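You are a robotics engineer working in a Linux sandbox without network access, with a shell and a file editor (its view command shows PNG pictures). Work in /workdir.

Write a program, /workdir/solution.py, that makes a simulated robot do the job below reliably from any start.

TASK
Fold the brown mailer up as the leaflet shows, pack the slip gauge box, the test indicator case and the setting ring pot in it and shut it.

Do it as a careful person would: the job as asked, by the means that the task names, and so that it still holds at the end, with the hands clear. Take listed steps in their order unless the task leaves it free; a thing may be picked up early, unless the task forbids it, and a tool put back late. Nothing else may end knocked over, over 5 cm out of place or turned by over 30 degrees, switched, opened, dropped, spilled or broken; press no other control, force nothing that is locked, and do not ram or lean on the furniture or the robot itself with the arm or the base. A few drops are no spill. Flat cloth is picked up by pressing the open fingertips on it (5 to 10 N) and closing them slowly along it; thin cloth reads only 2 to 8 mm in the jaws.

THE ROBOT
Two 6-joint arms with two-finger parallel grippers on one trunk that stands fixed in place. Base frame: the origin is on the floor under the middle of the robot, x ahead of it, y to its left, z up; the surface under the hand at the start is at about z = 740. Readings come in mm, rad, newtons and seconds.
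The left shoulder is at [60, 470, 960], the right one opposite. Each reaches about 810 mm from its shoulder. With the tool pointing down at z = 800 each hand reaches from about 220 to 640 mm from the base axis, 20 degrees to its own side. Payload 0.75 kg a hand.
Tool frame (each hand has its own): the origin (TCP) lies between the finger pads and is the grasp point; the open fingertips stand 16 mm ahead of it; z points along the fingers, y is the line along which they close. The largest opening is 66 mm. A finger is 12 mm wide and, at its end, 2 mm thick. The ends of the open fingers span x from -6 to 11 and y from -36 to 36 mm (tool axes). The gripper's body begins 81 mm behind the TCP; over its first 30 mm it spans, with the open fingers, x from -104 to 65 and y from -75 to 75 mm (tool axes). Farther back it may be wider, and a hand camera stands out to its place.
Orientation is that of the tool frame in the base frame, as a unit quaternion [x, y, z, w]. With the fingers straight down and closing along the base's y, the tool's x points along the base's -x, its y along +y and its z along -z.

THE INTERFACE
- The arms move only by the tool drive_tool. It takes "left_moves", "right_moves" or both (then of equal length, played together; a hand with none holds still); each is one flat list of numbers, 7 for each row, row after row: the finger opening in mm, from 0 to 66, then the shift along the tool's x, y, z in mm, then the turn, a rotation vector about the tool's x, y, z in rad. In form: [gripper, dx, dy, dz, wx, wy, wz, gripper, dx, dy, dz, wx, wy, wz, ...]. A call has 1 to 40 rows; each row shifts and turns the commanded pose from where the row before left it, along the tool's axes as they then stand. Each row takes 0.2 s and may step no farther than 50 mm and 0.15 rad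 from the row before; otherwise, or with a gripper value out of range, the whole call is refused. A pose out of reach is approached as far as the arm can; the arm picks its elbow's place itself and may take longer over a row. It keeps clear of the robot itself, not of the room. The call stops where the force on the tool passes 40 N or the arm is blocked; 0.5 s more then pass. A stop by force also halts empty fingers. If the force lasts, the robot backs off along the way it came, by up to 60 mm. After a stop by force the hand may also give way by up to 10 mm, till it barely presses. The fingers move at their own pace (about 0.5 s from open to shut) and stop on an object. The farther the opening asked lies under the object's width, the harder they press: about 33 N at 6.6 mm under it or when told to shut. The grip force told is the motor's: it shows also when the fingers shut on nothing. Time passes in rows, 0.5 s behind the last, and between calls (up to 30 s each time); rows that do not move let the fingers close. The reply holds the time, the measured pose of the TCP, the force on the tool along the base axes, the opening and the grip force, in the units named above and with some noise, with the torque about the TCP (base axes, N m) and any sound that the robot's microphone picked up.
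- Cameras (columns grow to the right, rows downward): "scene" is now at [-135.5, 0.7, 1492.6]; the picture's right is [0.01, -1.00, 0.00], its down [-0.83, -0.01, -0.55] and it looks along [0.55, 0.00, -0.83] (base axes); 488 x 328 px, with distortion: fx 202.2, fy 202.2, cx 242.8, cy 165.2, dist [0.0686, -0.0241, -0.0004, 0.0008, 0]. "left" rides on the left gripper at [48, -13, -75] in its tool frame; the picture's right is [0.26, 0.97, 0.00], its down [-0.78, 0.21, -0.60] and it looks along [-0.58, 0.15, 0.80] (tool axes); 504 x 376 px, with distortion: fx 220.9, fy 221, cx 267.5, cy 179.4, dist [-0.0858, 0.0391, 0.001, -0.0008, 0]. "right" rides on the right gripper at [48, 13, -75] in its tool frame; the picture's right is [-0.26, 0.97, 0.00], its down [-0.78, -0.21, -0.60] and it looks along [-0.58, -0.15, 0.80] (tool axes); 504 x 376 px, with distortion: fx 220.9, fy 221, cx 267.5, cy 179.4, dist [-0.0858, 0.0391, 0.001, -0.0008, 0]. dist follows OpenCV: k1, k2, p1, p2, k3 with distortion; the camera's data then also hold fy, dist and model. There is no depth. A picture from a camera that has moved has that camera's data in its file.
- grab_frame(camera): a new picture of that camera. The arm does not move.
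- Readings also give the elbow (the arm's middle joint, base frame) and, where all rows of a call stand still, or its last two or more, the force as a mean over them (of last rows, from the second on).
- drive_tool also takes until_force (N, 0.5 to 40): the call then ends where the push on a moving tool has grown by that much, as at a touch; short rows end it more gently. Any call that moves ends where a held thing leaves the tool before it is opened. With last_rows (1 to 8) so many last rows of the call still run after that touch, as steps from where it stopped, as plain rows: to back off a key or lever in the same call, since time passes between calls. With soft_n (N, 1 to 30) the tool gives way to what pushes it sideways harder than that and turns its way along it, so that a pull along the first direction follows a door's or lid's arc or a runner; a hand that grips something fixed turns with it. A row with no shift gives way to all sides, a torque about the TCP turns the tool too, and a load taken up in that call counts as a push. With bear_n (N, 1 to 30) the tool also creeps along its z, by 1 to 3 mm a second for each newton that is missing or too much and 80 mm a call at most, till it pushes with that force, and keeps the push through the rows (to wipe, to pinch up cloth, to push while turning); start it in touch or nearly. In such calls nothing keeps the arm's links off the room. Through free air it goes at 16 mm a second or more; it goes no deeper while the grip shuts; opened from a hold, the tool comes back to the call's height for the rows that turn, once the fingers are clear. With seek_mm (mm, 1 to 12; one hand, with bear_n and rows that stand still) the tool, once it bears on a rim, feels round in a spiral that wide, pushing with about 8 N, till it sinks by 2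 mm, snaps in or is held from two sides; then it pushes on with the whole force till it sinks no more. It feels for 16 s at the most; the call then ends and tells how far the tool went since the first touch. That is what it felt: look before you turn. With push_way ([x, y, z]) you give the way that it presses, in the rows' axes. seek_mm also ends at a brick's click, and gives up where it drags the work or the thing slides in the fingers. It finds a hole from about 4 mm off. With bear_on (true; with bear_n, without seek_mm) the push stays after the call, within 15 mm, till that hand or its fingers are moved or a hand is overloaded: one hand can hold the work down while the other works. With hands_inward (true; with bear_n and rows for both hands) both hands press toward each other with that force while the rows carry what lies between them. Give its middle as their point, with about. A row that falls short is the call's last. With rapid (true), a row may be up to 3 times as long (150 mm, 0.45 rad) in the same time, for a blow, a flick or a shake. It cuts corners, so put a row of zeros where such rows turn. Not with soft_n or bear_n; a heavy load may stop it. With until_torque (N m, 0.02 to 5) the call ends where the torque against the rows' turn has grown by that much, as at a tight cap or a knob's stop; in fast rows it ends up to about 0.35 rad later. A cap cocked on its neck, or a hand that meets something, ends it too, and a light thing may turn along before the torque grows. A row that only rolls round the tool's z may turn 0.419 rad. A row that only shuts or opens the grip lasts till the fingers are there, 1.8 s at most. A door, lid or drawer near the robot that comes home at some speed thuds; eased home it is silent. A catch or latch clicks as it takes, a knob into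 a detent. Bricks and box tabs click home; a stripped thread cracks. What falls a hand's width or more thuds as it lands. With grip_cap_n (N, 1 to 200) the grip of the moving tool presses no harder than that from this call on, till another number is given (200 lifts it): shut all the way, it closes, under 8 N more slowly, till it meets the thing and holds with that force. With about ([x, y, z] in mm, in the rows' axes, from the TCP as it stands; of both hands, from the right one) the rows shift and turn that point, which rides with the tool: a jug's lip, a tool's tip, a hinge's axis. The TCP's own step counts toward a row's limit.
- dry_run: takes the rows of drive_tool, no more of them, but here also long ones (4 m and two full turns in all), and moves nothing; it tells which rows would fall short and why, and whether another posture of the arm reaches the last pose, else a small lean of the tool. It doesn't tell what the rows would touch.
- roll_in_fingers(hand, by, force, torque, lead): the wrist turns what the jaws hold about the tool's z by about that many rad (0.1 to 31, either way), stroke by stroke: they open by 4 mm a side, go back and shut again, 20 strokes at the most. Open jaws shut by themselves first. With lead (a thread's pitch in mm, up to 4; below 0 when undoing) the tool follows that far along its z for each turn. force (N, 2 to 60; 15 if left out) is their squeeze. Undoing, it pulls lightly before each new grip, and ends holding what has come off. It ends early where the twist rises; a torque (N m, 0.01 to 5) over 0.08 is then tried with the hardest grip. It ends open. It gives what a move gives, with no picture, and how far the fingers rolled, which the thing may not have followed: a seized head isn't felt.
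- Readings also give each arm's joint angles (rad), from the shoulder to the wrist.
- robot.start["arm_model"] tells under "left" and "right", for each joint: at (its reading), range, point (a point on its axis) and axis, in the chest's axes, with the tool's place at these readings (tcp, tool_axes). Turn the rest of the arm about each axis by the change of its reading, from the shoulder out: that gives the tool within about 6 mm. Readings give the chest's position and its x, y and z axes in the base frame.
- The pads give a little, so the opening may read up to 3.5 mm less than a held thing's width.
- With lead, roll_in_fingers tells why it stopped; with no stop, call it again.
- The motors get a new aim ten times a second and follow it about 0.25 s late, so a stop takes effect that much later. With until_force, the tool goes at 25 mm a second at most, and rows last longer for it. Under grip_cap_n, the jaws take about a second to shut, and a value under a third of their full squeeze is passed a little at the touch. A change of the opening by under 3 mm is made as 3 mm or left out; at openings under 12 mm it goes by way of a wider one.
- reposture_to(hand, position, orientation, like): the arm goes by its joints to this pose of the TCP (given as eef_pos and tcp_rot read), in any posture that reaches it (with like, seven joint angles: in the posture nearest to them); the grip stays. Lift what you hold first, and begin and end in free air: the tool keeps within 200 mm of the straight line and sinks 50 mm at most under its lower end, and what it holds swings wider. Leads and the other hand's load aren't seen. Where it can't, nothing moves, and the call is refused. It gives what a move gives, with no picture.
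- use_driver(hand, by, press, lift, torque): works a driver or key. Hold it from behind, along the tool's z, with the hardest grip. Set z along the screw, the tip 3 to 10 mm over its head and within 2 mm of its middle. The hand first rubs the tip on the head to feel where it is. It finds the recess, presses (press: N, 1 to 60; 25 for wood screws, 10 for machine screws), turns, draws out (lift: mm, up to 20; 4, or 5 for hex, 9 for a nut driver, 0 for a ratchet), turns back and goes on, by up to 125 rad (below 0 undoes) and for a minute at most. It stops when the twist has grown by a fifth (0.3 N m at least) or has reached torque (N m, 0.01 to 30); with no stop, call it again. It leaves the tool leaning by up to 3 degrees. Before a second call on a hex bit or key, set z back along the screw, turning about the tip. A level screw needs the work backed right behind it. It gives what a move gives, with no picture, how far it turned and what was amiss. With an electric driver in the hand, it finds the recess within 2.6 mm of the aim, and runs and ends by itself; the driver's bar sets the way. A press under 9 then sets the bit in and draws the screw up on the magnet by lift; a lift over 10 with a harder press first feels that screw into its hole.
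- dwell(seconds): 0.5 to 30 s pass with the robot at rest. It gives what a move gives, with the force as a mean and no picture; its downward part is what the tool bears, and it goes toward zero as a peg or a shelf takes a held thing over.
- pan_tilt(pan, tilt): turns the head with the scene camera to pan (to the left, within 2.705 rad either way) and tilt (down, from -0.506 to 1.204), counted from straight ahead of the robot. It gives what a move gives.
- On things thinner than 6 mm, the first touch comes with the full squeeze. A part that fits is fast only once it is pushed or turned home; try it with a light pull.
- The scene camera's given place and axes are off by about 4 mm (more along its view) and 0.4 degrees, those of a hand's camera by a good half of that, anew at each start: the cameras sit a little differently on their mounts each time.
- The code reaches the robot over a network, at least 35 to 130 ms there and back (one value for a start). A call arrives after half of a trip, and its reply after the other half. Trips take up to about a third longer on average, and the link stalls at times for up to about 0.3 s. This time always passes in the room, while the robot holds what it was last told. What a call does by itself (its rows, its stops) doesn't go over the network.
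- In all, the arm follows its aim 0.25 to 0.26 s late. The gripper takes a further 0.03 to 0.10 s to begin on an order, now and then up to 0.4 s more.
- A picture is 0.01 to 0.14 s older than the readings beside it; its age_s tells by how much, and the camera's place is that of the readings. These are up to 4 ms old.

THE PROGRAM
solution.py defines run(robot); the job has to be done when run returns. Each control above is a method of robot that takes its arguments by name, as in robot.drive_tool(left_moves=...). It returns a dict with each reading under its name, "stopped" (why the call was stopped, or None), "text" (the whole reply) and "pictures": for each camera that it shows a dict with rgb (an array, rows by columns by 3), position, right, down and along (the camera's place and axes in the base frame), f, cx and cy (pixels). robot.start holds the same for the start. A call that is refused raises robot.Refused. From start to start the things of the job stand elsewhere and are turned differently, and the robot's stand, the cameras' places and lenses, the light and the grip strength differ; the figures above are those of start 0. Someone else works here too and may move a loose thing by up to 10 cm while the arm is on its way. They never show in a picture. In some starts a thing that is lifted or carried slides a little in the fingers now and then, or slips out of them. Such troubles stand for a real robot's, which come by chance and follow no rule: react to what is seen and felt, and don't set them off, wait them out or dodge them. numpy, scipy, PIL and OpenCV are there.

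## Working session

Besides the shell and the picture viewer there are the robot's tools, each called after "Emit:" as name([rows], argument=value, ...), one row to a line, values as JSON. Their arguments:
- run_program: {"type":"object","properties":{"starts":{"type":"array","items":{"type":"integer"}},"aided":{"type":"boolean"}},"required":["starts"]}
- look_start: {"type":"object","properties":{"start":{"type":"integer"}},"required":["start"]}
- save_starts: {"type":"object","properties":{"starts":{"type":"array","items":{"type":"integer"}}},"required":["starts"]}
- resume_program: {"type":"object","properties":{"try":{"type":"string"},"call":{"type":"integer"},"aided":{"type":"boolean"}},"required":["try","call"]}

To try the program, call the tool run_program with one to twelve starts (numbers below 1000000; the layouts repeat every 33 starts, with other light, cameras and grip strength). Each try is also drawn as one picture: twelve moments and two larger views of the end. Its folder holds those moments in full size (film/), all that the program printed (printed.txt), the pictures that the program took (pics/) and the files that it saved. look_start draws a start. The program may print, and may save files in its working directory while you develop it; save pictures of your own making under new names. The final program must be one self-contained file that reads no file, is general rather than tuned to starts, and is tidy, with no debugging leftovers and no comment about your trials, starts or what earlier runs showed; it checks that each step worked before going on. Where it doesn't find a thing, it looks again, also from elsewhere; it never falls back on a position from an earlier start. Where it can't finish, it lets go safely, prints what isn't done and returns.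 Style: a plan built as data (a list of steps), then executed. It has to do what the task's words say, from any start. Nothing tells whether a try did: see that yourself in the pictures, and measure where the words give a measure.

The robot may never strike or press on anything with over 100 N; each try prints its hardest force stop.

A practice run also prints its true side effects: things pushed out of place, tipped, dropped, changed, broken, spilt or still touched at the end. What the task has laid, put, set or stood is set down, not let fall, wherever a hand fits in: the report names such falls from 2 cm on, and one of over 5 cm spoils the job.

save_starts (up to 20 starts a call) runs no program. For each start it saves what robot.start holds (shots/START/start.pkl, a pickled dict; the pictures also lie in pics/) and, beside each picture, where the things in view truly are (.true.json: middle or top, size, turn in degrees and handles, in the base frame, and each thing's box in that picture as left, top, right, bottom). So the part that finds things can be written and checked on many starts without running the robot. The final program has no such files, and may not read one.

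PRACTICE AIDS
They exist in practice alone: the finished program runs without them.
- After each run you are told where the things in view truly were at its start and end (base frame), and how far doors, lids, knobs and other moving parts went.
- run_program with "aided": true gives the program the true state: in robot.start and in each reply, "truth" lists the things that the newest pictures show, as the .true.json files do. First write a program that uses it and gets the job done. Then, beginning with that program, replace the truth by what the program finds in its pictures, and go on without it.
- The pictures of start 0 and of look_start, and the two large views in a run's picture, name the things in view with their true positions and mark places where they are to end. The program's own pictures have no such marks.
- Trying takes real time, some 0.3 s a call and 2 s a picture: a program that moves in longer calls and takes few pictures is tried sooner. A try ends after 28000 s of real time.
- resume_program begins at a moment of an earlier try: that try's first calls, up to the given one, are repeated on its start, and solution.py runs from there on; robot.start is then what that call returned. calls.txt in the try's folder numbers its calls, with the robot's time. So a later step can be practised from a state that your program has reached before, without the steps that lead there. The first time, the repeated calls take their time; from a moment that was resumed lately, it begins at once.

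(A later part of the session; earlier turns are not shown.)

```bash
cd /workdir && dev/b.sh && python3 dev/final.py && wc -l /tmp/final.py && grep -n "Counter" solution.py | head; cat src/p6_fold.py
```

```text
2081 lines; DEV 0 widths [126, 21, 4, 0]
2081 /tmp/final.py
10:from collections import Counter, namedtuple
939:        self.blocked = Counter()        # how often each thing has not come down at its spot


# ------------------------------------------------------------------------- making room on the bench

def slide_path(clearance, points, start, goal):
    """The start, a place on the way and the goal of a flat thing's slide with the most room round it."""
    goal = vec(*goal[:2], start[2] + wrap(goal[2] - start[2]))

    def cost(middle):
        places = np.vstack([np.linspace(start, middle, 7)[:-1], np.linspace(middle, goal, 7)])
        spots = vec(*(apply(on_bench(*place), points) for place in places[1:]))
        room = np.minimum(on_map(clearance, spots), 2 * (spots[..., 0] - UNDER_STAND) + 36).min(1)
        return (1 + np.maximum(36 - room, 0) ** 2 / 25) @ norm(np.diff(places, axis=0))
    middles = (vec(x, y, yaw) for yaw in (start[2], goal[2])
               for x in np.linspace(min(start[0], goal[0]) - 40, max(start[0], goal[0]), 6)
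               for y in np.linspace(start[1], goal[1], 5))
    first = min(middles, key=cost)
    simplex = first + np.vstack([ZERO, 10 * np.eye(3)])
    return [start, optimize.fmin(cost, first, maxfun=80, initial_simplex=simplex, disp=False), goal]


def tray_parking(job, least_x, least_y):
    """The place at the bench's front left where the tray is least in the way."""
    rim = rim_of(TRAY)

    def cost(place):
        points = apply(on_bench(*place), rim)
        lacks = (40 - on_map(job.clutter, points), least_x - points[:, 0],
                 30 - on_map(job.support, 0.25 * points[:, :2] + 0.75 * place[:2]),
                 (-30 - on_map(job.support, points)) / 8, (least_y - points[:, 1]) / 4)
        return (4 * np.maximum(lacks, 0).max(1).sum() + 0.1 * place[1] + 0.3 * abs(place[0] - 390)
                + 0.3 * abs(place[2] - job.tray[2]))
    yaws = 90 * (job.tray[2] // 90 + vec(0, 1))
    return min((vec(x, y, yaw) for x in range(280, 440, 6) for y in range(240, 460, 6) for yaw in yaws), key=cost)


def find_tray(job, view, distance):
    free = on_map(np.minimum(job.support, job.clutter), view.ground()) > 0
    place, clearness = seek_layers(view, off_bench(view) * free, TRAY_LAYERS, job.tray, distance,
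                                   job.tray[2] + np.arange(-40, 41, 5), 7)
    DEV.say('tray', place, '%.2f' % clearness, DEV.truth.get('outgoing tray', {}).get('centre'), loud=True)  #dev
    if clearness < 0.22:
        raise Setback('the tray is not in sight')
    job.tray = place


def slide_tray(job, goal):
    """Drags the tray by its rim toward a goal, as far as one grip allows."""
    arm = job.left
    mailer = distance_map(footprint(outlines(folded(job.angles, job.rig.frame))))
    start, middle, goal = slide_path(np.minimum(job.clutter, mailer + 20), rim_of(TRAY), job.tray, goal)
    places = np.vstack([np.linspace(start, middle, 4)[1:], np.linspace(middle, goal, 4)[1:]])

    def grip(place, height, edge, facing):
        T = tool(vec(0, edge * (TRAY[1] / 2 - 1.5), height), -UP, facing * X)
        return job.local(on_bench(*place) @ T)

    def ease(option):
        count, *choice = option
        joints = [arm.solve(job.rig.frame @ grip(place, height, *choice))
                  for place in (start, *places[:count]) for height in (5, 60)]
        if min(map(arm.margin, joints)) < 0.05 or np.abs(np.diff(joints, axis=0)).max() > 2.5:
            return -np.inf
        room = job.rig.room(vec(*(arm.balls(q, 30)[8:] for q in joints))).min()
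        return 2 * count + min(room, 4) + room / 100
    count, *choice = max(itertools.product(range(len(places), 0, -1), (-1, 1), (-1, 1)), key=ease)
    DEV.say('tray grip', count, choice, '%.1f' % ease((count, *choice)), loud=True)  #dev
    arm.travel(grip(job.tray, 50, *choice), 28)
    arm.move(grip(job.tray, 18, *choice))
    arm.learn()
    arm.move(grip(job.tray, 7, *choice), step=4)
    if arm.held_up > 8 or not 0.5 < arm.set_grip(0) < 8:
        raise Setback("the tray's rim is not between the fingers")
    job.notes.add('tray slid')
    arm.move(*(grip(place, 7, *choice) for place in places[:count]), step=15, turn=0.06)
    job.tray = places[count - 1]
    DEV.st('slid', arm)  #dev
    arm.set_grip(20)
    arm.move(grip(job.tray, 80, *choice))


def look_at_tray(job):
    job.stand_aside(job.left)
    find_tray(job, job.view(), 200)


def move_tray(job, goal):
    look_at_tray(job)
    if 'tray slid' not in job.notes:
        job.tray_home = job.tray
    slide_tray(job, goal)
    look_at_tray(job)


def tray_outline(place):
    return apply(on_bench(*place), block(TRAY))


def draw_tray_out(job):
    """Brings the tray into the room that the folded box has left, where a hand gets at all its things."""
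    move_tray(job, tray_parking(job, UNDER_STAND + 70, 135))


def flat_site(job):
    """Where the flat blank lies best for both hands, clear of the stand and the leaflet."""
    def cost(place):
        points = apply(on_bench(*place), np.vstack([RIM_POINTS[::3], (-85, 335, 0), (-45, 400, 0)]))
        lacks = (45 - on_map(job.clutter, points), 190 - points[:, 0])
        return (np.maximum(lacks, 0).max(1) ** 2).sum() / 8 + norm((place - (408, -42, -152)) * (0.5, 1, 2))
    options = itertools.product(range(384, 409, 4), range(-54, -23, 6), range(-158, -145, 3))
    return min(map(np.array, options), key=cost).astype(float)


def drag_poses(job, arm, point, places):
    """The poses of a fingertip that stays on one point of the blank, or None if it cannot."""
    spots = [apply(on_bench(*place), point) for place in places]
    creeps = [0.2 * (b - a) @ on_bench(*place)[:3, :3] for a, b, place in zip(spots, spots[1:], places)]
    if inside_blank(point + np.cumsum(creeps, 0)).min() < 14:
        return None
    for dip, swing in ((62, -30), (62, -10), (75, -20), (50, -30), (42, -25)):
        way = spots[len(spots) // 2] - arm.shoulder
        azimuth = np.degrees(np.arctan2(way[1], way[0])) + swing * arm.side
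        poses = [aim(spot + 0.5 * UP, azimuth, dip, tip=TIP + 5 * X) for spot in spots]
        joints = [arm.solve(T) for T in (shifted(poses[0], 50 * UP), *poses, shifted(poses[-1], 50 * UP))]
        if min(map(arm.margin, joints)) > 0.15 and np.abs(np.diff(joints, axis=0)).max() < 0.7:
            if job.rig.room(vec(*(arm.balls(q, 0)[8:] for q in joints))).min() > 24:
                return [job.local(T) for T in poses]
    return None


def drag_blank(job):
    """Slides and turns the flat blank a stretch toward its site, under two fingertips."""
    rim = RIM_POINTS[::4]
    tray = distance_map(footprint([tray_outline(job.tray)[:16]]))
    start, middle, goal = slide_path(np.minimum(job.clutter, tray), rim, job.place, job.flat_site)
    goal = goal + np.clip((goal - start) / 3, (-10, -10, -6), (10, 10, 6))
    stretch = np.vstack([np.linspace(start, middle, 5)[:-1], np.linspace(middle, goal, 7)])
    points = [vec(x, y, CARD) for x, y in ((0, 235), (0, -80), (0, 160), (0, 0))]
    points += [vec(s * x, y, CARD) for s in SIDES
               for x, y in ((180, 0), (130, 0), (110, -75), (60, -80), (110, 75), (95, 172), (55, 190))]
    for count in range(len(stretch), 1, -1):
        places = stretch[:count]
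        left, right = ([poses for point in points if (poses := drag_poses(job, arm, point, places))]
                       for arm in job.arms)

        def gap(pair):
            return min((job.rig.frame @ a - job.rig.frame @ b)[1, 3] for a, b in zip(*pair))
        pair = max(itertools.product(left, right), key=gap, default=None)
        if pair and gap(pair) > 170:
            paths = dict(zip(job.arms, pair))
            break
    else:
        places = np.linspace(start, vec(*goal[:2], start[2]), 7)[:4]
        alone = ({arm: poses} for arm in job.arms if (poses := drag_poses(job, arm, vec(0, 50, CARD), places)))
        paths = next(alone, None)
        if paths is None:
            raise Setback('the blank is out of reach')
    for arm, poses in paths.items():
        arm.travel(shifted(poses[0], 50 * UP), 0)
    job.glance(job.right)
    force = 8
    job.rig.move({arm: [shifted(poses[0], 8 * UP)] for arm, poses in paths.items()})
    job.rig.move({arm: [poses[0], Way(poses[0], -force * UP)] for arm, poses in paths.items()}, step=4)
    job.rig.move({arm: [Way(b, force * (0.45 * unit((b - a)[:3, 3] + 1e-3 * UP) - UP))
                        for a, b in zip(poses, poses[1:])] + [Way(poses[-1], -force * UP)]
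                  for arm, poses in paths.items()}, step=12)
    DEV.st('dragged', job.right)  #dev
    job.rig.move({arm: [poses[-1], shifted(poses[-1], 50 * UP)] for arm, poses in paths.items()})
    job.place = places[-1]


# ------------------------------------------------------------------------------ folding up the box

SETTING_TIME = 8


def press(arm, T, force):
    """Sets the fingertips down at a pose and bears on them."""
    arm.move(shifted(T, 8 * UP))
    arm.move(T, Way(T, -force * UP), step=4)


def lift_off(arm, height=60):
    arm.move(arm.goal, shifted(arm.goal, height * UP))


def pinch(arm, what):
    if not 0.7 < arm.set_grip(0) < 9:
        raise Setback(f'{what} is not between the fingers')


def lift_front_edge(arm):
    """Lifts the blank's front edge by the friction of one fingertip, till the back crease gives."""
    hinge, radius, grip, top = vec(24, 56.5, 0), 166, 30, 72

    def edge(angle, r, lift=0):
        T = aim(ZERO, 90, ramp(angle, (8, top), (85, 64)), -90)
        return with_finger(T, -Y, grip, hinge + r * heading(270, -angle) + lift * UP)

    def force(angle):
        return (-ramp(angle, (25, 60), (10, 6)) * heading(270, -angle)
                + ramp(angle, (0, 15, 25), (0, 2.3, 1.8)) * heading(270, -angle - 90))
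    arm.move(edge(0, radius + 9, 20), edge(0, radius + 5, 5), grip=grip, step=25)
    arm.learn()
    arm.move(edge(0, radius + 4), Way(edge(0, radius + 4), -3 * UP), Way(edge(0, radius), force(0) - 4 * UP),
             step=3)
    DEV.st('edge', arm, finger(edge(0, 0), -Y, grip))  #dev
    hinge = hinge + (arm.at - edge(0, radius))[:3, 3]
    arm.move(*(Way(edge(a, radius - a / top), force(a)) for a in np.r_[0, 2, np.linspace(6.5, top, 11)]), step=40)
    DEV.st('top', arm, finger(edge(0, 0), -Y, grip))  #dev
    arm.move(*(Way(edge(a, radius + 0.3 * max(0, 32 - a)), force(a) * soft(a, 32, 52))
               for a in np.linspace(top - 6, 22, 8)), edge(22, radius + 25))


def open_up(job):
    """Breaks the back and front creases, so that fingers can get behind those walls."""
    arm, holder = job.left, job.right
    hold = aim((10, 85, CARD), 240, 48)

    def seesaw(back, front):
        """The panels' frames with the back wall held flat and the base tipped up."""
        frames = folded({'back': back, 'front': front})
        return {name: inverse(frames['back']) @ frame for name, frame in frames.items()}

    def on_front(back, slope, r=23):
        return seesaw(back, slope - back)['front'] @ aim((45 - (r - 23) * 0.47, -56.5 - r, 1.5), 65, 0, -90)

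    def raised():
        """How far the base is seen to be tipped up."""
        views = [job.view(), job.view(arm)]
        DEV.before(job, views, ['back'], 'seesaw')  #dev

        def score(back):
            frames = {name: job.rig.frame @ T for name, T in seesaw(back, job.angles['front']).items()}
            return agreement(views, frames, ~CARRIED[CREASES.index('back')])
        DEV.say('seesaw', max(range(0, 60, 2), key=score), DEV.angles().get('back'), loud=True)  #dev
        return max(range(0, 60, 2), key=score)
    holder.travel(shifted(hold, 70 * UP), 0)
    arm.travel(aim((24, -150, 110), 90, 85, -90), 30)
    job.glance(arm)
    try:
        press(holder, hold, 20)
        DEV.st('hold', holder)  #dev
        if job.angles['back'] < 14:
            lift_front_edge(arm)
        job.angles['back'] = back = raised()
        if back < 12:
            raise Setback('the front edge has slipped off the finger')
        slope = max(back + max(8, job.angles['front']), 32)
        arm.move(on_front(back, slope, 75), on_front(back, slope), grip=52)
        pinch(arm, 'the front wall')
    except Setback:
        job.back_off()
        # The blank may have stayed tipped onto its lid; a touch on the base lays it down again.
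        holder.move(aim((10, 0, 90), 240, 62), aim((10, 0, CARD), 240, 62), grip=0, step=20)
        raise
    DEV.st('pinch', arm)  #dev
    lift_off(holder, 50)
    holder.move(aim((120, 130, 150), 240, 48))
    arm.move(*(on_front(back * share, max(slope, least))
               for share, least in ((0.7, 40), (0.3, 50), (0, 60), (0, 75), (0, 90))))
    DEV.st('bent', arm)  #dev
    arm.move(on_front(0, 70), on_front(0, 50))
    arm.set_grip(25)
    arm.move(on_front(0, 50, 100))
    job.angles['front'] = 48


def raise_back(job):
    """Folds the back wall far over the base, so that it springs back to upright."""
    arm, holder = job.right, job.left
    start, top = job.angles['back'], 156
    holds = [aim((-176, -15, CARD), azimuth, 45, -45) for azimuth in (65, 69, 73, 77, 81, 86)]
    hold = next((T for T in holds if holder.can(shifted(T, 47 * UP), T)), holds[-1])

    def push(angle, r=None, gap=0, moment=None):
        r = r or ramp(angle, (30, 80, 115, 135), (195, 100, 50, 45))
        moment = ramp(angle, (134, 142, 152, 160), (170, 400, 600, 620)) if moment is None else moment
        frame = folded({'back': angle})['back']
        return Way(aim(apply(frame, (-65, 56.5 + r, -gap)), 235, ramp(angle, (85, 150), (20, 60))),
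                   frame[:3, 2] * moment / r * soft(angle, start, start + 40))
    holder.travel(shifted(hold, 47 * UP), 0)
    if start < 40:
        under = max(40, 182 * np.tan(np.radians(start)) - 22)
        arm.travel(aim((-40, 290, under), 235, 20), 0)
        approach = aim((-65, 238, under + 4), 235, 20)
    else:
        arm.travel(push(start, gap=40).pose, 0)
        approach = push(start, gap=10).pose
    job.glance(holder)
    press(holder, hold, 22)
    DEV.st('hold', holder)  #dev
    arm.move(approach)
    DEV.st('under', arm)  #dev
    arm.move(*(push(a) for a in range(30, 131, 10) if a > start))
    DEV.st('130', arm)  #dev
    arm.move(*(push(a) for a in (137, 142, 146)))
    angle = 146
    for _ in range(16):     # the ears bear on the side walls and give way only slowly
        if angle < top and arm.felt < 24:
            angle = min(angle + 3, top)
            arm.move(push(angle))
        elif angle < top or arm.held_up > 6:
            job.rig.wait(1.5)
    job.rig.wait(SETTING_TIME)
    DEV.st('held', arm)  #dev
    arm.move(*(push(a, 45, 0, 170 * (a - 90) / 60) for a in range(150, 89, -15)), push(78, 45, 15, 0),
             aim((10, 170, 90), 235, 35))
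    lift_off(holder, 50)
    job.angles.update({'back': 92, 'left back ear': -30, 'right back ear': -30})


def front_grip(arm, angle, r=15, out=0):
    """A hand over the front wall, on its own side."""
    s, lean = arm.side, 12
    point = vec(s * (-52 - (r - 12) * np.tan(np.radians(lean))), -56.5 - r, CARD / 2 - out)
    return folded({'front': angle})['front'] @ tool(point, vec(s * sin(lean), cos(lean), 0), s * X)


def take_front(job, arm, site):
    """Pinches the front wall, stands it upright and slides the box to a site; gives the hand's pose."""
    slopes = [a for a in (80, 85, 89) if a > job.angles['front'] - 3] or [89]
    angle = next((a for a in slopes if arm.can(front_grip(arm, a, 72), front_grip(arm, a))), 80)
    out = 34 * sin(max(0, angle - job.angles['front']))
    arm.travel(front_grip(arm, angle, 72, out), 32 + 1.3 * out)
    job.glance(arm)
    arm.move(front_grip(arm, angle, 14, out))
    pinch(arm, 'the front wall')
    DEV.st('front', arm)  #dev
    start, goal = job.rig.frame, on_bench(*site)
    shares = np.linspace(0, 1, 2 + int(norm(job.place - site) / 12))
    arm.move(*(job.local(between(start, goal, share)) @ shifted(front_grip(arm, angle), UP) for share in shares))
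    job.rig.frame = goal
    hold = front_grip(arm, 90 + out / 8)
    arm.move(hold)
    arm.learn(0.7)
    arm.move(hold, settle=1)
    job.angles['front'] = 89
    DEV.st('carried', arm)  #dev
    return arm.goal


def leave_front(job, arm):
    """Lets the front wall spring back as far as it will, and draws the hand off."""
    arm.move(arm.goal)
    if job.notes & {'left wall', 'right wall'}:
        arm.set_grip(24)
    else:
        arm.move(front_grip(arm, 80, 15, 8))
        arm.set_grip(48)
        job.angles['front'] = 52
        job.rig.frame = job.rig.frame @ pose(None, 10 * Y)
    arm.move(shifted(arm.goal, -58 * arm.goal[:3, 2]))


def wall_site(job):
    return vec(ramp(job.depth(-300), (600, 640), (385, 405)), -85, -90)


def carry(job, site):
    """Slides the box to a site by its front wall."""
    arm = job.left if apply(job.rig.frame, -56 * Y)[1] > -170 else job.right
    take_front(job, arm, site)
    leave_front(job, arm)


def fold_ears(job, s):
    """Sweeps one side's ears far in, while the other hand holds the front wall upright."""
    arm = job.arms[s > 0]
    hold = take_front(job, arm.other, wall_site(job))
    job.glance(arm.other)
    arm.other.move(Way(hold, -12 * UP), step=6)
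    for wall, end, azimuth in (('front', -1, 180), ('back', 1, 165)):
        if job.angles[f'{SIDES[s]} {wall} ear'] > 82:
            continue

        def at(x, y, z):
            return aim(vec(x, end * y, z), azimuth, 42, 90, side=s)

        def push(angle, moment, gap=0):
            frame = job.frames(**{f'right {wall} ear': angle})[f'right {wall} ear']
            T = aim(apply(frame, (138, end * 74.5, -2 - gap)), azimuth, 42, 90, side=s)
            return Way(T, vec(s, 1, 1) * frame[:3, 2] * moment / 43)
        arm.travel(at(150, 105, 45), 0)
        arm.move(at(128, 100, 19), at(128, 85, 19))
        arm.move(*(push(a, 70 * soft(a, 0, 15)) for a in (*range(0, 136, 15), 145)))
        DEV.st('ear', arm)  #dev
        job.rig.wait(SETTING_TIME)
        arm.move(*(push(a, a - 80) for a in (130, 110, 95, 80)), push(70, 0, 30))
        DEV.st('rest', arm)  #dev
        job.angles[f'{SIDES[s]} {wall} ear'] = 90
    leave_front(job, arm.other)


def flap_frame(job, side, lid, y=168):
    """A frame on the crease of a wing (side -1 or 1) or the tuck flap (0): x outward, z the way it folds."""
    point = (87 * side, y, CARD / 2) if side else (5, 219, CARD / 2)
    return job.frames(lid=lid)['lid'] @ twist(np.radians(90 - 90 * side) * UP, point)


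def at_flap(frame, lean, camera, u, n=0, grip=0, turn=0, force=ZERO):
    """A hand that straddles a flap from its free edge, the tip of the finger on its inside at u, n."""
    T = with_finger(tool(ZERO, vec(-cos(lean), sin(lean), 0), camera * Y), UP, grip, vec(u, 0, n))
    return Way(frame @ hinged(ZERO, -Y, turn) @ T, force, grip)


def square_back(job, arm):
    """Takes the lid by a wing and stands the back wall upright; the crease's friction keeps it so."""
    def wing(u, grip=0, y=176):
        return at_flap(flap_frame(job, -arm.side, job.angles['lid'], y), 40 * arm.side, arm.side, u, grip / 2, grip)
    arm.travel(wing(75, 50, 215).pose, 50)
    arm.move(wing(24, 50))
    pinch(arm, 'the wing')
    job.angles['back'] = 91
    arm.move(wing(24), step=8, settle=2)
    DEV.st('square', arm)  #dev
    arm.set_grip(30)
    arm.move(wing(75, 30, 215))


def at_wall(s, x, z, lean, tilt, grip, force=(0, 0), outer=False):
    """A hand astride a side wall, with the tip of its inner or outer finger at x, z."""
    T = twist(np.radians(lean * s) * Y) @ aim(ZERO, 90, 90 - tilt)
    T = with_finger(T, (s if outer else -s) * X, grip, vec(s * x, 0, z))
    return Way(T, vec(s * force[0], 0, force[1]), grip)


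def on_inner_wall(s, stand, roll, r=36, moments=(0, 0), gap=0):
    """The inner finger on the inner wall; the moments are about the foot and the top of the wall."""
    frames = folded({'right outer': stand, 'right top': roll / 2, 'right inner': roll / 2})
    x, _, z = apply(frames['right inner'], (158.2 + r, 0, -gap))
    top = apply(frames['right top'], (154.7, 0, CARD / 2))
    if roll >= 60:
        force = np.linalg.solve([[-z, x - 98.3], [top[2] - z, x - top[0]]], moments)
    else:
        force = frames['right inner'][::2, 2] * moments[1] / (r + 4)
    total = stand + roll
    return at_wall(s, x, z, ramp(total, (14, 70, 120, 225), (45, 34, 15, 0)), 25 * soft(total, 120, 175),
                   ramp(total, (70, 120, 180), (0, 40, 56)), force)


def lock_wall(job, s):
    """Squeezes the rolled wall and rocks it under a downward push, which works its tabs into the base."""
    arm, clicks = job.arms[s > 0], job.rig.clicks

    def squeeze(lean, width, z=11):
        return at_wall(s, 96.3 + 40 * np.tan(np.radians(max(0, -lean))), z, lean, 25, width, outer=True)
    arm.move(squeeze(0, 44, 26), squeeze(0, 36, 16), settle=2)
    for z in (10, 7, 6):
        arm.learn(0.7)
        arm.move(squeeze(0, 32, z), settle=3)
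        DEV.st('low', arm)  #dev
        arm.move(squeeze(0, 26, z).pose, grip=0, settle=5)
        for lean in (5, -4, 5, -4, 0):
            if arm.width > 12:
                DEV.st('stall', arm)  #dev
                arm.move(squeeze(lean, arm.width, z + 2).pose, settle=3)
        if arm.width < 12:
            break
        arm.move(squeeze(0, 34, 14), settle=3)
    for lean in (-6, 5, -6, 5, -6, 5, 0, -8, 5, -8, 5, -8, 5, 0, -10, 5, -10, 5, -10, 5):
        DEV.st('rock', arm)  #dev
        if job.rig.clicks >= clicks + 2 or not 5 < arm.width < 14:
            break
        if lean:
            arm.move(Way(squeeze(lean, 9).pose, -11 * UP), settle=2)
        else:
            arm.move(squeeze(0, 14, 14), settle=3)
            arm.set_grip(0)
    arm.move(squeeze(0, arm.width).pose)
    DEV.st('rock', arm)  #dev
    if job.rig.clicks > clicks and 5 < arm.width < 12:
        job.notes.add(f'{SIDES[s]} wall')
    job.angles.update(zip(named(s, 'outer', 'top', 'inner'), LOCKED_WALL))
    arm.move(at_wall(s, 80, 16, 0, 25, 30), settle=3)
    arm.move(shifted(arm.goal, vec(0, -25, 74)))


def reroll_wall(job, s):
    """Stands up a side wall that has sprung back half rolled, with the outer finger against its outside."""
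    arm, start = job.arms[s > 0], job.angles[f'{SIDES[s]} outer']

    def outside(stand, r=34, gap=0):
        x, _, z = apply(folded({'right outer': stand})['right outer'], (98.3 + r, 0, -gap))
        return at_wall(s, x, z, 116 - stand, 20 * soft(stand, 65, 90), 64, (-7 * soft(stand, start, 90), 0), True)
    arm.travel(outside(start, 90, 26).pose, 64)
    arm.move(outside(start, 50, 9), outside(start, 34, 7))
    arm.learn()
    DEV.st('outside', arm)  #dev
    arm.move(*map(outside, np.linspace(start, 90, 6)), step=20, settle=2)
    DEV.st('stood', arm)  #dev
    arm.move(*(at_wall(s, 100, z, lean, 25, grip, (-push, 0), True)
               for z, lean, grip, push in ((35, 24, 54, 7), (33, 14, 46, 7), (26, 4, 42, 5))), step=3, turn=0.04)
    DEV.st('rolled', arm)  #dev


def roll_wall(job, s):
    """Rolls a side wall over the ears and locks it, while the other hand holds the front wall upright."""
    arm, holder = job.arms[s > 0], job.arms[s < 0]
    stand, top, inner = (job.angles[name] for name in named(s, 'outer', 'top', 'inner'))
    roll = top + inner
    job.notes.discard(f'{SIDES[s]} wall')
    hold = take_front(job, holder, wall_site(job))
    job.glance(holder)
    bearing = Way(hold, -12 * UP)
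    holder.move(bearing, step=6)
    if not job.notes & {'left wall', 'right wall'} and roll < 160:
        square_back(job, arm)
    if roll >= 160:
        arm.travel(at_wall(s, 70, 80, 0, 25, 44).pose, 44)
    elif stand > 30 and roll > 45:
        reroll_wall(job, s)
    else:
        if stand + roll / 2 < 18:
            holder.move(hold)
            arm.travel(on_inner_wall(s, 14, 0, 90).pose, 0)
            holder.move(hinged(-208 * s * X, -s * Y, 5) @ hold)
            DEV.st('tilt', arm.other)  #dev
            arm.move(on_inner_wall(s, 4, 0, 65), on_inner_wall(s, 4, 0))
            holder.move(hold, bearing, step=6)
            DEV.st('under', arm)  #dev
        else:
            start = on_inner_wall(s, stand, roll, gap=25)
            arm.travel(start.pose, start.grip)
        arm.move(*(on_inner_wall(s, a, max(roll, 30 * soft(a, 10, 40)), 36, (100, 120 * soft(a, 10, 40)))
                   for a in range(15, 86, 10) if a > min(stand, 80)))
        DEV.st('stood', arm)  #dev
        arm.move(*(on_inner_wall(s, 90, a, ramp(a, (90, 135), (36, 30)), (100, 90))
                   for a in (40, 50, 60, 75, 90, 105, 120, 135) if a > min(roll, 130)), step=10)
        DEV.st('rolled', arm)  #dev
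    if arm.held_up > 7:
        raise Setback('the inner wall has caught on an ear')
    lock_wall(job, s)
    leave_front(job, holder)
```

Emit:
run_program(starts=[122,123,124,125,126,127,128,129,130,131,132])

```text
start 122: the program ran to its end; ended at 1017 s after 601 calls; force stops 0; side effects: none; picture: runs/089_start122/film.png
truly, at the start (base frame, mm): brown mailer middle [366.0, -157.0, 741.0], turned -60.0 degrees; slip gauge box middle [546.0, 145.0, 754.0], turned -93.0 degrees; brown mailer inside top [369.0, -155.0, 743.0], turned -60.0 degrees; test indicator case middle [466.0, 155.0, 754.0], turned -102.0 degrees; setting ring pot middle [389.0, 165.0, 754.0], turned -97.0 degrees; outgoing tray middle [466.0, 155.0, 747.0], turned -97.0 degrees; red banana plug middle [502.0, 295.0, 746.0], turned -90.0 degrees; red banana plug middle [502.0, 335.0, 746.0], turned -90.0 degrees; brown mailer front wall middle [294.0, -199.0, 741.0], turned to 0.0 degrees (shut 90.0, open 0.0); brown mailer left lid wing middle [456.0, 18.0, 741.0], turned to 0.0 degrees (shut 90.0, open 0.0); brown mailer left back ear middle [377.0, -13.0, 741.0], turned to 0.0 degrees (shut 90.0, open 0.0); brown mailer left front ear middle [235.0, -94.0, 741.0], turned to -0.0 degrees (shut 90.0, open 0.0); brown mailer left outer wall middle [303.0, -49.0, 741.0], turned to -0.0 degrees (shut 90.0, open 0.0); brown mailer left inner wall middle [274.0, 2.0, 741.0], turned to 0.0 degrees (shut 90.0, open 0.0); brown mailer back wall middle [438.0, -116.0, 741.0], turned to -0.0 degrees (shut 90.0, open 0.0); yellow banana plug middle [502.0, 380.0, 746.0], turned -90.0 degrees
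truly, at the end (base frame, mm): brown mailer left wall top middle [388.0, 24.0, 795.0], turned to 80.8 degrees (shut 90.0, open 0.0); brown mailer right wall top middle [388.0, -166.0, 795.0], turned to 80.3 degrees (shut 90.0, open 0.0); brown mailer left lid wing middle [388.0, 16.0, 773.0], turned to 88.8 degrees (shut 90.0, open 0.0); brown mailer right lid wing middle [389.0, -159.0, 773.0], turned to 88.8 degrees (shut 90.0, open 0.0); brown mailer left outer wall middle [388.0, 27.0, 768.0], turned to 89.5 degrees (shut 90.0, open 0.0); brown mailer left inner wall middle [388.0, 20.0, 770.0], turned to 98.4 degrees (shut 90.0, open 0.0); brown mailer right inner wall middle [388.0, -163.0, 770.0], turned to 98.8 degrees (shut 90.0, open 0.0); brown mailer right outer wall middle [388.0, -170.0, 768.0], turned to 89.5 degrees (shut 90.0, open 0.0); brown mailer lid middle [389.0, -71.0, 792.0], turned to 91.4 degrees (shut 90.0, open 0.0); brown mailer front wall middle [331.0, -71.0, 768.0], turned to 89.4 degrees (shut 90.0, open 0.0); brown mailer tuck flap middle [334.0, -71.0, 767.0], turned to 88.1 degrees (shut 90.0, open 0.0); brown mailer back wall middle [444.0, -71.0, 768.0], turned to 91.0 degrees (shut 90.0, open 0.0); outgoing tray middle [463.0, 158.0, 747.0], turned -97.0 degrees; red banana plug middle [502.0, 295.0, 746.0], turned -90.0 degrees; red banana plug middle [502.0, 335.0, 746.0], turned -90.0 degrees; black banana plug middle [502.0, -475.0, 746.0], turned -90.0 degrees
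truly, parts that move: brown mailer front wall turns from 90 (shut) to 0 (open) degrees: 0 at the start, 0 to 90.7 on the way, 89.4 at the end; brown mailer left lid wing turns from 90 (shut) to 0 (open) degrees: 0 at the start, 0 to 120.9 on the way, 88.8 at the end; brown mailer left back ear turns from 90 (shut) to 0 (open) degrees: 0 at the start, -76.4 to 153.1 on the way, 89.5 at the end; brown mailer left front ear turns from 90 (shut) to 0 (open) degrees: -0 at the start, -0 to 157.8 on the way, 89.5 at the end; brown mailer left outer wall turns from 90 (shut) to 0 (open) degrees: -0 at the start, -0.1 to 90.5 on the way, 89.5 at the end; brown mailer left inner wall turns from 90 (shut) to 0 (open) degrees: 0 at the start, 0 to 109.9 on the way, 98.4 at the end; brown mailer back wall turns from 90 (shut) to 0 (open) degrees: -0 at the start, -0 to 161.6 on the way, 91 at the end; brown mailer left wall top turns from 90 (shut) to 0 (open) degrees: 0 at the start, -0.3 to 98.7 on the way, 80.8 at the end

start 123: the program ran to its end; ended at 988 s after 567 calls; force stops 0; side effects: none; picture: runs/089_start123/film.png
truly, at the start (base frame, mm): brown mailer middle [348.0, -96.0, 741.0], turned -87.0 degrees; slip gauge box middle [553.0, 241.0, 754.0], turned -89.0 degrees; brown mailer inside top [352.0, -95.0, 743.0], turned -87.0 degrees; test indicator case middle [473.0, 246.0, 754.0], turned -98.0 degrees; setting ring pot middle [395.0, 250.0, 754.0], turned -93.0 degrees; brown mailer front wall middle [265.0, -99.0, 741.0], turned to 0.0 degrees (shut 90.0, open 0.0); brown mailer back wall middle [431.0, -92.0, 741.0], turned to -0.0 degrees (shut 90.0, open 0.0); brown mailer left outer wall middle [342.0, 29.0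, 741.0], turned to -0.0 degrees (shut 90.0, open 0.0); brown mailer left front ear middle [261.0, 20.0, 741.0], turned to -0.0 degrees (shut 90.0, open 0.0); brown mailer left back ear middle [424.0, 28.0, 741.0], turned to 0.0 degrees (shut 90.0, open 0.0); brown mailer left wall top middle [341.0, 59.0, 741.0], turned to 0.0 degrees (shut 90.0, open 0.0); brown mailer left inner wall middle [340.0, 88.0, 741.0], turned to 0.0 degrees (shut 90.0, open 0.0); brown mailer right outer wall middle [353.0, -221.0, 741.0], turned to -0.0 degrees (shut 90.0, open 0.0); brown mailer lid middle [512.0, -88.0, 741.0], turned to -0.0 degrees (shut 90.0, open 0.0); brown mailer right front ear middle [272.0, -219.0, 741.0], turned to -0.0 degrees (shut 90.0, open 0.0); brown mailer right back ear middle [435.0, -212.0, 741.0], turned to 0.0 degrees (shut 90.0, open 0.0)
truly, at the end (base frame, mm): brown mailer left wall top middle [388.0, 81.0, 795.0], turned to 79.9 degrees (shut 90.0, open 0.0); brown mailer right wall top middle [386.0, -110.0, 795.0], turned to 80.0 degrees (shut 90.0, open 0.0); brown mailer left lid wing middle [388.0, 73.0, 773.0], turned to 88.8 degrees (shut 90.0, open 0.0); brown mailer left inner wall middle [388.0, 77.0, 770.0], turned to 99.3 degrees (shut 90.0, open 0.0); brown mailer left outer wall middle [388.0, 84.0, 768.0], turned to 89.6 degrees (shut 90.0, open 0.0); brown mailer right lid wing middle [386.0, -102.0, 773.0], turned to 88.8 degrees (shut 90.0, open 0.0); brown mailer right inner wall middle [386.0, -106.0, 770.0], turned to 99.1 degrees (shut 90.0, open 0.0); brown mailer right outer wall middle [386.0, -113.0, 768.0], turned to 89.6 degrees (shut 90.0, open 0.0); brown mailer lid middle [388.0, -15.0, 792.0], turned to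 91.5 degrees (shut 90.0, open 0.0); brown mailer front wall middle [330.0, -14.0, 768.0], turned to 89.4 degrees (shut 90.0, open 0.0); brown mailer tuck flap middle [333.0, -14.0, 767.0], turned to 88.0 degrees (shut 90.0, open 0.0); brown mailer back wall middle [443.0, -15.0, 768.0], turned to 90.9 degrees (shut 90.0, open 0.0); outgoing tray middle [472.0, 247.0, 747.0], turned -95.0 degrees; red banana plug middle [552.0, 345.0, 746.0], turned -90.0 degrees; red banana plug middle [552.0, 385.0, 746.0], turned -90.0 degrees; black banana plug middle [552.0, -425.0, 746.0], turned -90.0 degrees
truly, parts that move: brown mailer front wall turns from 90 (shut) to 0 (open) degrees: 0 at the start, 0 to 91.4 on the way, 89.4 at the end; brown mailer back wall turns from 90 (shut) to 0 (open) degrees: -0 at the start, -0 to 161.3 on the way, 90.9 at the end; brown mailer left outer wall turns from 90 (shut) to 0 (open) degrees: -0 at the start, -0 to 90.5 on the way, 89.6 at the end; brown mailer left front ear turns from 90 (shut) to 0 (open) degrees: -0 at the start, -0 to 155.4 on the way, 89.5 at the end; brown mailer left back ear turns from 90 (shut) to 0 (open) degrees: 0 at the start, -75.3 to 153 on the way, 89.5 at the end; brown mailer left wall top turns from 90 (shut) to 0 (open) degrees: 0 at the start, -0.3 to 98.9 on the way, 79.9 at the end; brown mailer left inner wall turns from 90 (shut) to 0 (open) degrees: 0 at the start, 0 to 110.4 on the way, 99.3 at the end; brown mailer right outer wall turns from 90 (shut) to 0 (open) degrees: -0 at the start, -0 to 90.5 on the way, 89.6 at the end

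start 124: the program ran to its end; ended at 1056 s after 602 calls; force stops 0; side effects: none; picture: runs/089_start124/film.png
truly, at the start (base frame, mm): brown mailer middle [436.0, -322.0, 741.0], turned -70.0 degrees; slip gauge box middle [475.0, 42.0, 754.0], turned -89.0 degrees; brown mailer inside top [440.0, -320.0, 743.0], turned -70.0 degrees; test indicator case middle [395.0, 46.0, 754.0], turned -98.0 degrees; setting ring pot middle [318.0, 49.0, 754.0], turned -93.0 degrees; outgoing tray middle [395.0, 46.0, 747.0], turned -93.0 degrees; brown mailer front wall middle [358.0, -350.0, 741.0], turned to 0.0 degrees (shut 90.0, open 0.0); brown mailer back wall middle [514.0, -293.0, 741.0], turned to -0.0 degrees (shut 90.0, open 0.0); brown mailer right outer wall middle [479.0, -439.0, 741.0], turned to -0.0 degrees (shut 90.0, open 0.0); brown mailer left inner wall middle [373.0, -149.0, 741.0], turned to 0.0 degrees (shut 90.0, open 0.0); brown mailer right front ear middle [401.0, -462.0, 741.0], turned to -0.0 degrees (shut 90.0, open 0.0); brown mailer left outer wall middle [393.0, -204.0, 741.0], turned to -0.0 degrees (shut 90.0, open 0.0); brown mailer left front ear middle [318.0, -237.0, 741.0], turned to -0.0 degrees (shut 90.0, open 0.0); brown mailer right wall top middle [489.0, -467.0, 741.0], turned to 0.0 degrees (shut 90.0, open 0.0); brown mailer right back ear middle [554.0, -406.0, 741.0], turned to 0.0 degrees (shut 90.0, open 0.0); brown mailer left wall top middle [383.0, -176.0, 741.0], turned to 0.0 degrees (shut 90.0, open 0.0)
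truly, at the end (base frame, mm): brown mailer left wall top middle [383.0, -75.0, 795.0], turned to 80.3 degrees (shut 90.0, open 0.0); brown mailer right wall top middle [384.0, -266.0, 795.0], turned to 79.8 degrees (shut 90.0, open 0.0); brown mailer left lid wing middle [383.0, -83.0, 773.0], turned to 88.8 degrees (shut 90.0, open 0.0); brown mailer left outer wall middle [383.0, -72.0, 768.0], turned to 89.6 degrees (shut 90.0, open 0.0); brown mailer left inner wall middle [383.0, -79.0, 770.0], turned to 98.8 degrees (shut 90.0, open 0.0); brown mailer right lid wing middle [384.0, -258.0, 773.0], turned to 88.8 degrees (shut 90.0, open 0.0); brown mailer right inner wall middle [384.0, -262.0, 770.0], turned to 99.3 degrees (shut 90.0, open 0.0); brown mailer right outer wall middle [384.0, -269.0, 768.0], turned to 89.6 degrees (shut 90.0, open 0.0); brown mailer lid middle [384.0, -170.0, 792.0], turned to 91.5 degrees (shut 90.0, open 0.0); brown mailer front wall middle [327.0, -171.0, 768.0], turned to 89.4 degrees (shut 90.0, open 0.0); brown mailer tuck flap middle [330.0, -171.0, 767.0], turned to 88.0 degrees (shut 90.0, open 0.0); outgoing tray middle [389.0, 50.0, 747.0], turned -92.0 degrees; brown mailer back wall middle [440.0, -170.0, 768.0], turned to 90.9 degrees (shut 90.0, open 0.0); red banana plug middle [552.0, 195.0, 746.0], turned -90.0 degrees; red banana plug middle [552.0, 235.0, 746.0], turned -90.0 degrees; yellow banana plug middle [552.0, 280.0, 746.0], turned -90.0 degrees
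truly, parts that move: brown mailer front wall turns from 90 (shut) to 0 (open) degrees: 0 at the start, 0 to 91.5 on the way, 89.4 at the end; brown mailer back wall turns from 90 (shut) to 0 (open) degrees: -0 at the start, -0 to 161 on the way, 90.9 at the end; brown mailer right outer wall turns from 90 (shut) to 0 (open) degrees: -0 at the start, -0.2 to 90.5 on the way, 89.6 at the end; brown mailer left inner wall turns from 90 (shut) to 0 (open) degrees: 0 at the start, 0 to 109.4 on the way, 98.8 at the end; brown mailer right front ear turns from 90 (shut) to 0 (open) degrees: -0 at the start, -0 to 155.1 on the way, 89.5 at the end; brown mailer left outer wall turns from 90 (shut) to 0 (open) degrees: -0 at the start, -0 to 90.5 on the way, 89.6 at the end; brown mailer left front ear turns from 90 (shut) to 0 (open) degrees: -0 at the start, -0 to 156.8 on the way, 89.5 at the end; brown mailer right wall top turns from 90 (shut) to 0 (open) degrees: 0 at the start, 0 to 98.7 on the way, 79.8 at the end

start 125: the program ran to its end; ended at 965 s after 563 calls; force stops 0; side effects: none; picture: runs/089_start125/film.png
truly, at the start (base frame, mm): brown mailer middle [358.0, -87.0, 741.0], turned -54.0 degrees; slip gauge box middle [419.0, 230.0, 754.0], turned 91.0 degrees; brown mailer inside top [362.0, -85.0, 743.0], turned -54.0 degrees; test indicator case middle [499.0, 226.0, 754.0], turned 82.0 degrees; setting ring pot middle [577.0, 221.0, 754.0], turned 87.0 degrees; brown mailer back wall middle [426.0, -38.0, 741.0], turned to -0.0 degrees (shut 90.0, open 0.0); brown mailer front wall middle [291.0, -136.0, 741.0], turned to 0.0 degrees (shut 90.0, open 0.0); brown mailer left outer wall middle [285.0, 14.0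, 741.0], turned to -0.0 degrees (shut 90.0, open 0.0); brown mailer left back ear middle [354.0, 58.0, 741.0], turned to 0.0 degrees (shut 90.0, open 0.0); brown mailer left wall top middle [267.0, 38.0, 741.0], turned to 0.0 degrees (shut 90.0, open 0.0); brown mailer left front ear middle [222.0, -38.0, 741.0], turned to -0.0 degrees (shut 90.0, open 0.0); outgoing tray middle [499.0, 226.0, 747.0], turned 87.0 degrees; brown mailer left inner wall middle [250.0, 62.0, 741.0], turned to 0.0 degrees (shut 90.0, open 0.0); brown mailer right outer wall middle [432.0, -188.0, 741.0], turned to -0.0 degrees (shut 90.0, open 0.0); red banana plug middle [502.0, 395.0, 746.0], turned -90.0 degrees; brown mailer lid middle [491.0, 10.0, 741.0], turned to -0.0 degrees (shut 90.0, open 0.0)
truly, at the end (base frame, mm): brown mailer left wall top middle [390.0, 85.0, 795.0], turned to 79.8 degrees (shut 90.0, open 0.0); brown mailer right wall top middle [379.0, -105.0, 795.0], turned to 80.1 degrees (shut 90.0, open 0.0); brown mailer left lid wing middle [389.0, 77.0, 773.0], turned to 88.8 degrees (shut 90.0, open 0.0); brown mailer left inner wall middle [389.0, 81.0, 770.0], turned to 99.3 degrees (shut 90.0, open 0.0); brown mailer right lid wing middle [380.0, -97.0, 773.0], turned to 88.8 degrees (shut 90.0, open 0.0); brown mailer left outer wall middle [390.0, 88.0, 768.0], turned to 89.6 degrees (shut 90.0, open 0.0); brown mailer right outer wall middle [379.0, -108.0, 768.0], turned to 89.6 degrees (shut 90.0, open 0.0); brown mailer right inner wall middle [379.0, -101.0, 770.0], turned to 99.0 degrees (shut 90.0, open 0.0); brown mailer lid middle [385.0, -10.0, 792.0], turned to 91.2 degrees (shut 90.0, open 0.0); brown mailer front wall middle [328.0, -7.0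, 768.0], turned to 89.2 degrees (shut 90.0, open 0.0); brown mailer tuck flap middle [331.0, -7.0, 767.0], turned to 88.4 degrees (shut 90.0, open 0.0); brown mailer back wall middle [440.0, -13.0, 768.0], turned to 91.3 degrees (shut 90.0, open 0.0); outgoing tray middle [499.0, 227.0, 747.0], turned 86.0 degrees; black banana plug middle [502.0, -375.0, 746.0], turned -90.0 degrees; black banana plug middle [502.0, -415.0, 746.0], turned -90.0 degrees; red banana plug middle [502.0, 395.0, 746.0], turned -90.0 degrees
truly, parts that move: brown mailer back wall turns from 90 (shut) to 0 (open) degrees: -0 at the start, -0 to 161.1 on the way, 91.3 at the end; brown mailer front wall turns from 90 (shut) to 0 (open) degrees: 0 at the start, 0 to 91.2 on the way, 89.2 at the end; brown mailer left outer wall turns from 90 (shut) to 0 (open) degrees: -0 at the start, -0 to 90.5 on the way, 89.6 at the end; brown mailer left back ear turns from 90 (shut) to 0 (open) degrees: 0 at the start, -74.5 to 148.9 on the way, 89.5 at the end; brown mailer left wall top turns from 90 (shut) to 0 (open) degrees: 0 at the start, -0.3 to 98.5 on the way, 79.8 at the end; brown mailer left front ear turns from 90 (shut) to 0 (open) degrees: -0 at the start, -0 to 160.6 on the way, 89.5 at the end; brown mailer left inner wall turns from 90 (shut) to 0 (open) degrees: 0 at the start, 0 to 110.6 on the way, 99.3 at the end; brown mailer right outer wall turns from 90 (shut) to 0 (open) degrees: -0 at the start, -0 to 90.5 on the way, 89.6 at the end

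start 126: the program ran to its end; ended at 1029 s after 575 calls; force stops 0; side effects: none; picture: runs/089_start126/film.png
truly, at the start (base frame, mm): brown mailer middle [369.0, -233.0, 741.0], turned -105.0 degrees; slip gauge box middle [459.0, 66.0, 754.0], turned -82.0 degrees; brown mailer inside top [373.0, -234.0, 743.0], turned -105.0 degrees; test indicator case middle [379.0, 61.0, 754.0], turned -91.0 degrees; setting ring pot middle [301.0, 55.0, 754.0], turned -86.0 degrees; brown mailer right lid wing middle [502.0, -377.0, 741.0], turned to 0.0 degrees (shut 90.0, open 0.0); brown mailer right back ear middle [418.0, -369.0, 741.0], turned to 0.0 degrees (shut 90.0, open 0.0); brown mailer back wall middle [450.0, -254.0, 741.0], turned to -0.0 degrees (shut 90.0, open 0.0); brown mailer lid middle [528.0, -274.0, 741.0], turned to -0.0 degrees (shut 90.0, open 0.0); brown mailer right outer wall middle [337.0, -353.0, 741.0], turned to -0.0 degrees (shut 90.0, open 0.0); brown mailer right wall top middle [330.0, -382.0, 741.0], turned to 0.0 degrees (shut 90.0, open 0.0); outgoing tray middle [379.0, 61.0, 747.0], turned -86.0 degrees; brown mailer tuck flap middle [603.0, -294.0, 741.0], turned to -0.0 degrees (shut 90.0, open 0.0); brown mailer right inner wall middle [322.0, -411.0, 741.0], turned to 0.0 degrees (shut 90.0, open 0.0); brown mailer left front ear middle [321.0, -96.0, 741.0], turned to -0.0 degrees (shut 90.0, open 0.0); brown mailer left inner wall middle [416.0, -54.0, 741.0], turned to 0.0 degrees (shut 90.0, open 0.0)
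truly, at the end (base frame, mm): brown mailer left wall top middle [383.0, -62.0, 795.0], turned to 79.7 degrees (shut 90.0, open 0.0); brown mailer right wall top middle [387.0, -252.0, 795.0], turned to 79.9 degrees (shut 90.0, open 0.0); brown mailer left lid wing middle [384.0, -70.0, 773.0], turned to 88.8 degrees (shut 90.0, open 0.0); brown mailer right lid wing middle [387.0, -245.0, 773.0], turned to 88.8 degrees (shut 90.0, open 0.0); brown mailer left outer wall middle [383.0, -59.0, 768.0], turned to 89.6 degrees (shut 90.0, open 0.0); brown mailer left inner wall middle [384.0, -66.0, 770.0], turned to 99.4 degrees (shut 90.0, open 0.0); brown mailer right inner wall middle [387.0, -249.0, 770.0], turned to 99.2 degrees (shut 90.0, open 0.0); brown mailer right outer wall middle [387.0, -256.0, 768.0], turned to 89.6 degrees (shut 90.0, open 0.0); brown mailer lid middle [386.0, -157.0, 792.0], turned to 91.3 degrees (shut 90.0, open 0.0); brown mailer front wall middle [328.0, -158.0, 768.0], turned to 89.4 degrees (shut 90.0, open 0.0); brown mailer tuck flap middle [331.0, -158.0, 767.0], turned to 88.1 degrees (shut 90.0, open 0.0); outgoing tray middle [377.0, 64.0, 747.0], turned -86.0 degrees; brown mailer back wall middle [441.0, -156.0, 768.0], turned to 91.0 degrees (shut 90.0, open 0.0); red banana plug middle [502.0, 195.0, 746.0], turned -90.0 degrees; red banana plug middle [502.0, 235.0, 746.0], turned -90.0 degrees; yellow banana plug middle [502.0, 280.0, 746.0], turned -90.0 degrees
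truly, parts that move: brown mailer right lid wing turns from 90 (shut) to 0 (open) degrees: 0 at the start, 0 to 117.2 on the way, 88.8 at the end; brown mailer right back ear turns from 90 (shut) to 0 (open) degrees: 0 at the start, -40.8 to 151.3 on the way, 89.5 at the end; brown mailer back wall turns from 90 (shut) to 0 (open) degrees: -0 at the start, -0 to 160.9 on the way, 91 at the end; brown mailer lid turns from 90 (shut) to 0 (open) degrees: -0 at the start, -0.4 to 91.4 on the way, 91.3 at the end; brown mailer right outer wall turns from 90 (shut) to 0 (open) degrees: -0 at the start, -0.1 to 90.5 on the way, 89.6 at the end; brown mailer right wall top turns from 90 (shut) to 0 (open) degrees: 0 at the start, -0.1 to 99.1 on the way, 79.9 at the end; brown mailer tuck flap turns from 90 (shut) to 0 (open) degrees: -0 at the start, -0 to 119.6 on the way, 88.1 at the end; brown mailer right inner wall turns from 90 (shut) to 0 (open) degrees: 0 at the start, 0 to 109.7 on the way, 99.2 at the end

start 127: the program ran to its end; ended at 1018 s after 576 calls; force stops 0; side effects: none; picture: runs/089_start127/film.png
truly, at the start (base frame, mm): brown mailer middle [390.0, -111.0, 741.0], turned -93.0 degrees; slip gauge box middle [415.0, 173.0, 754.0], turned 168.0 degrees; brown mailer inside top [393.0, -111.0, 743.0], turned -93.0 degrees; test indicator case middle [437.0, 251.0, 754.0], turned 159.0 degrees; setting ring pot middle [458.0, 326.0, 754.0], turned 164.0 degrees; brown mailer front wall middle [307.0, -106.0, 741.0], turned to -0.0 degrees (shut 90.0, open 0.0); brown mailer left front ear middle [315.0, 13.0, 741.0], turned to -0.0 degrees (shut 90.0, open 0.0); brown mailer left outer wall middle [397.0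, 14.0, 741.0], turned to -0.0 degrees (shut 90.0, open 0.0); brown mailer left inner wall middle [400.0, 73.0, 741.0], turned to 0.0 degrees (shut 90.0, open 0.0); outgoing tray middle [437.0, 251.0, 747.0], turned 164.0 degrees; brown mailer left wall top middle [399.0, 44.0, 741.0], turned to 0.0 degrees (shut 90.0, open 0.0); brown mailer right front ear middle [301.0, -226.0, 741.0], turned to -0.0 degrees (shut 90.0, open 0.0); brown mailer back wall middle [473.0, -116.0, 741.0], turned to -0.0 degrees (shut 90.0, open 0.0); brown mailer right outer wall middle [382.0, -236.0, 741.0], turned to -0.0 degrees (shut 90.0, open 0.0); brown mailer left back ear middle [478.0, 4.0, 741.0], turned to 0.0 degrees (shut 90.0, open 0.0); brown mailer right wall top middle [380.0, -266.0, 741.0], turned to 0.0 degrees (shut 90.0, open 0.0)
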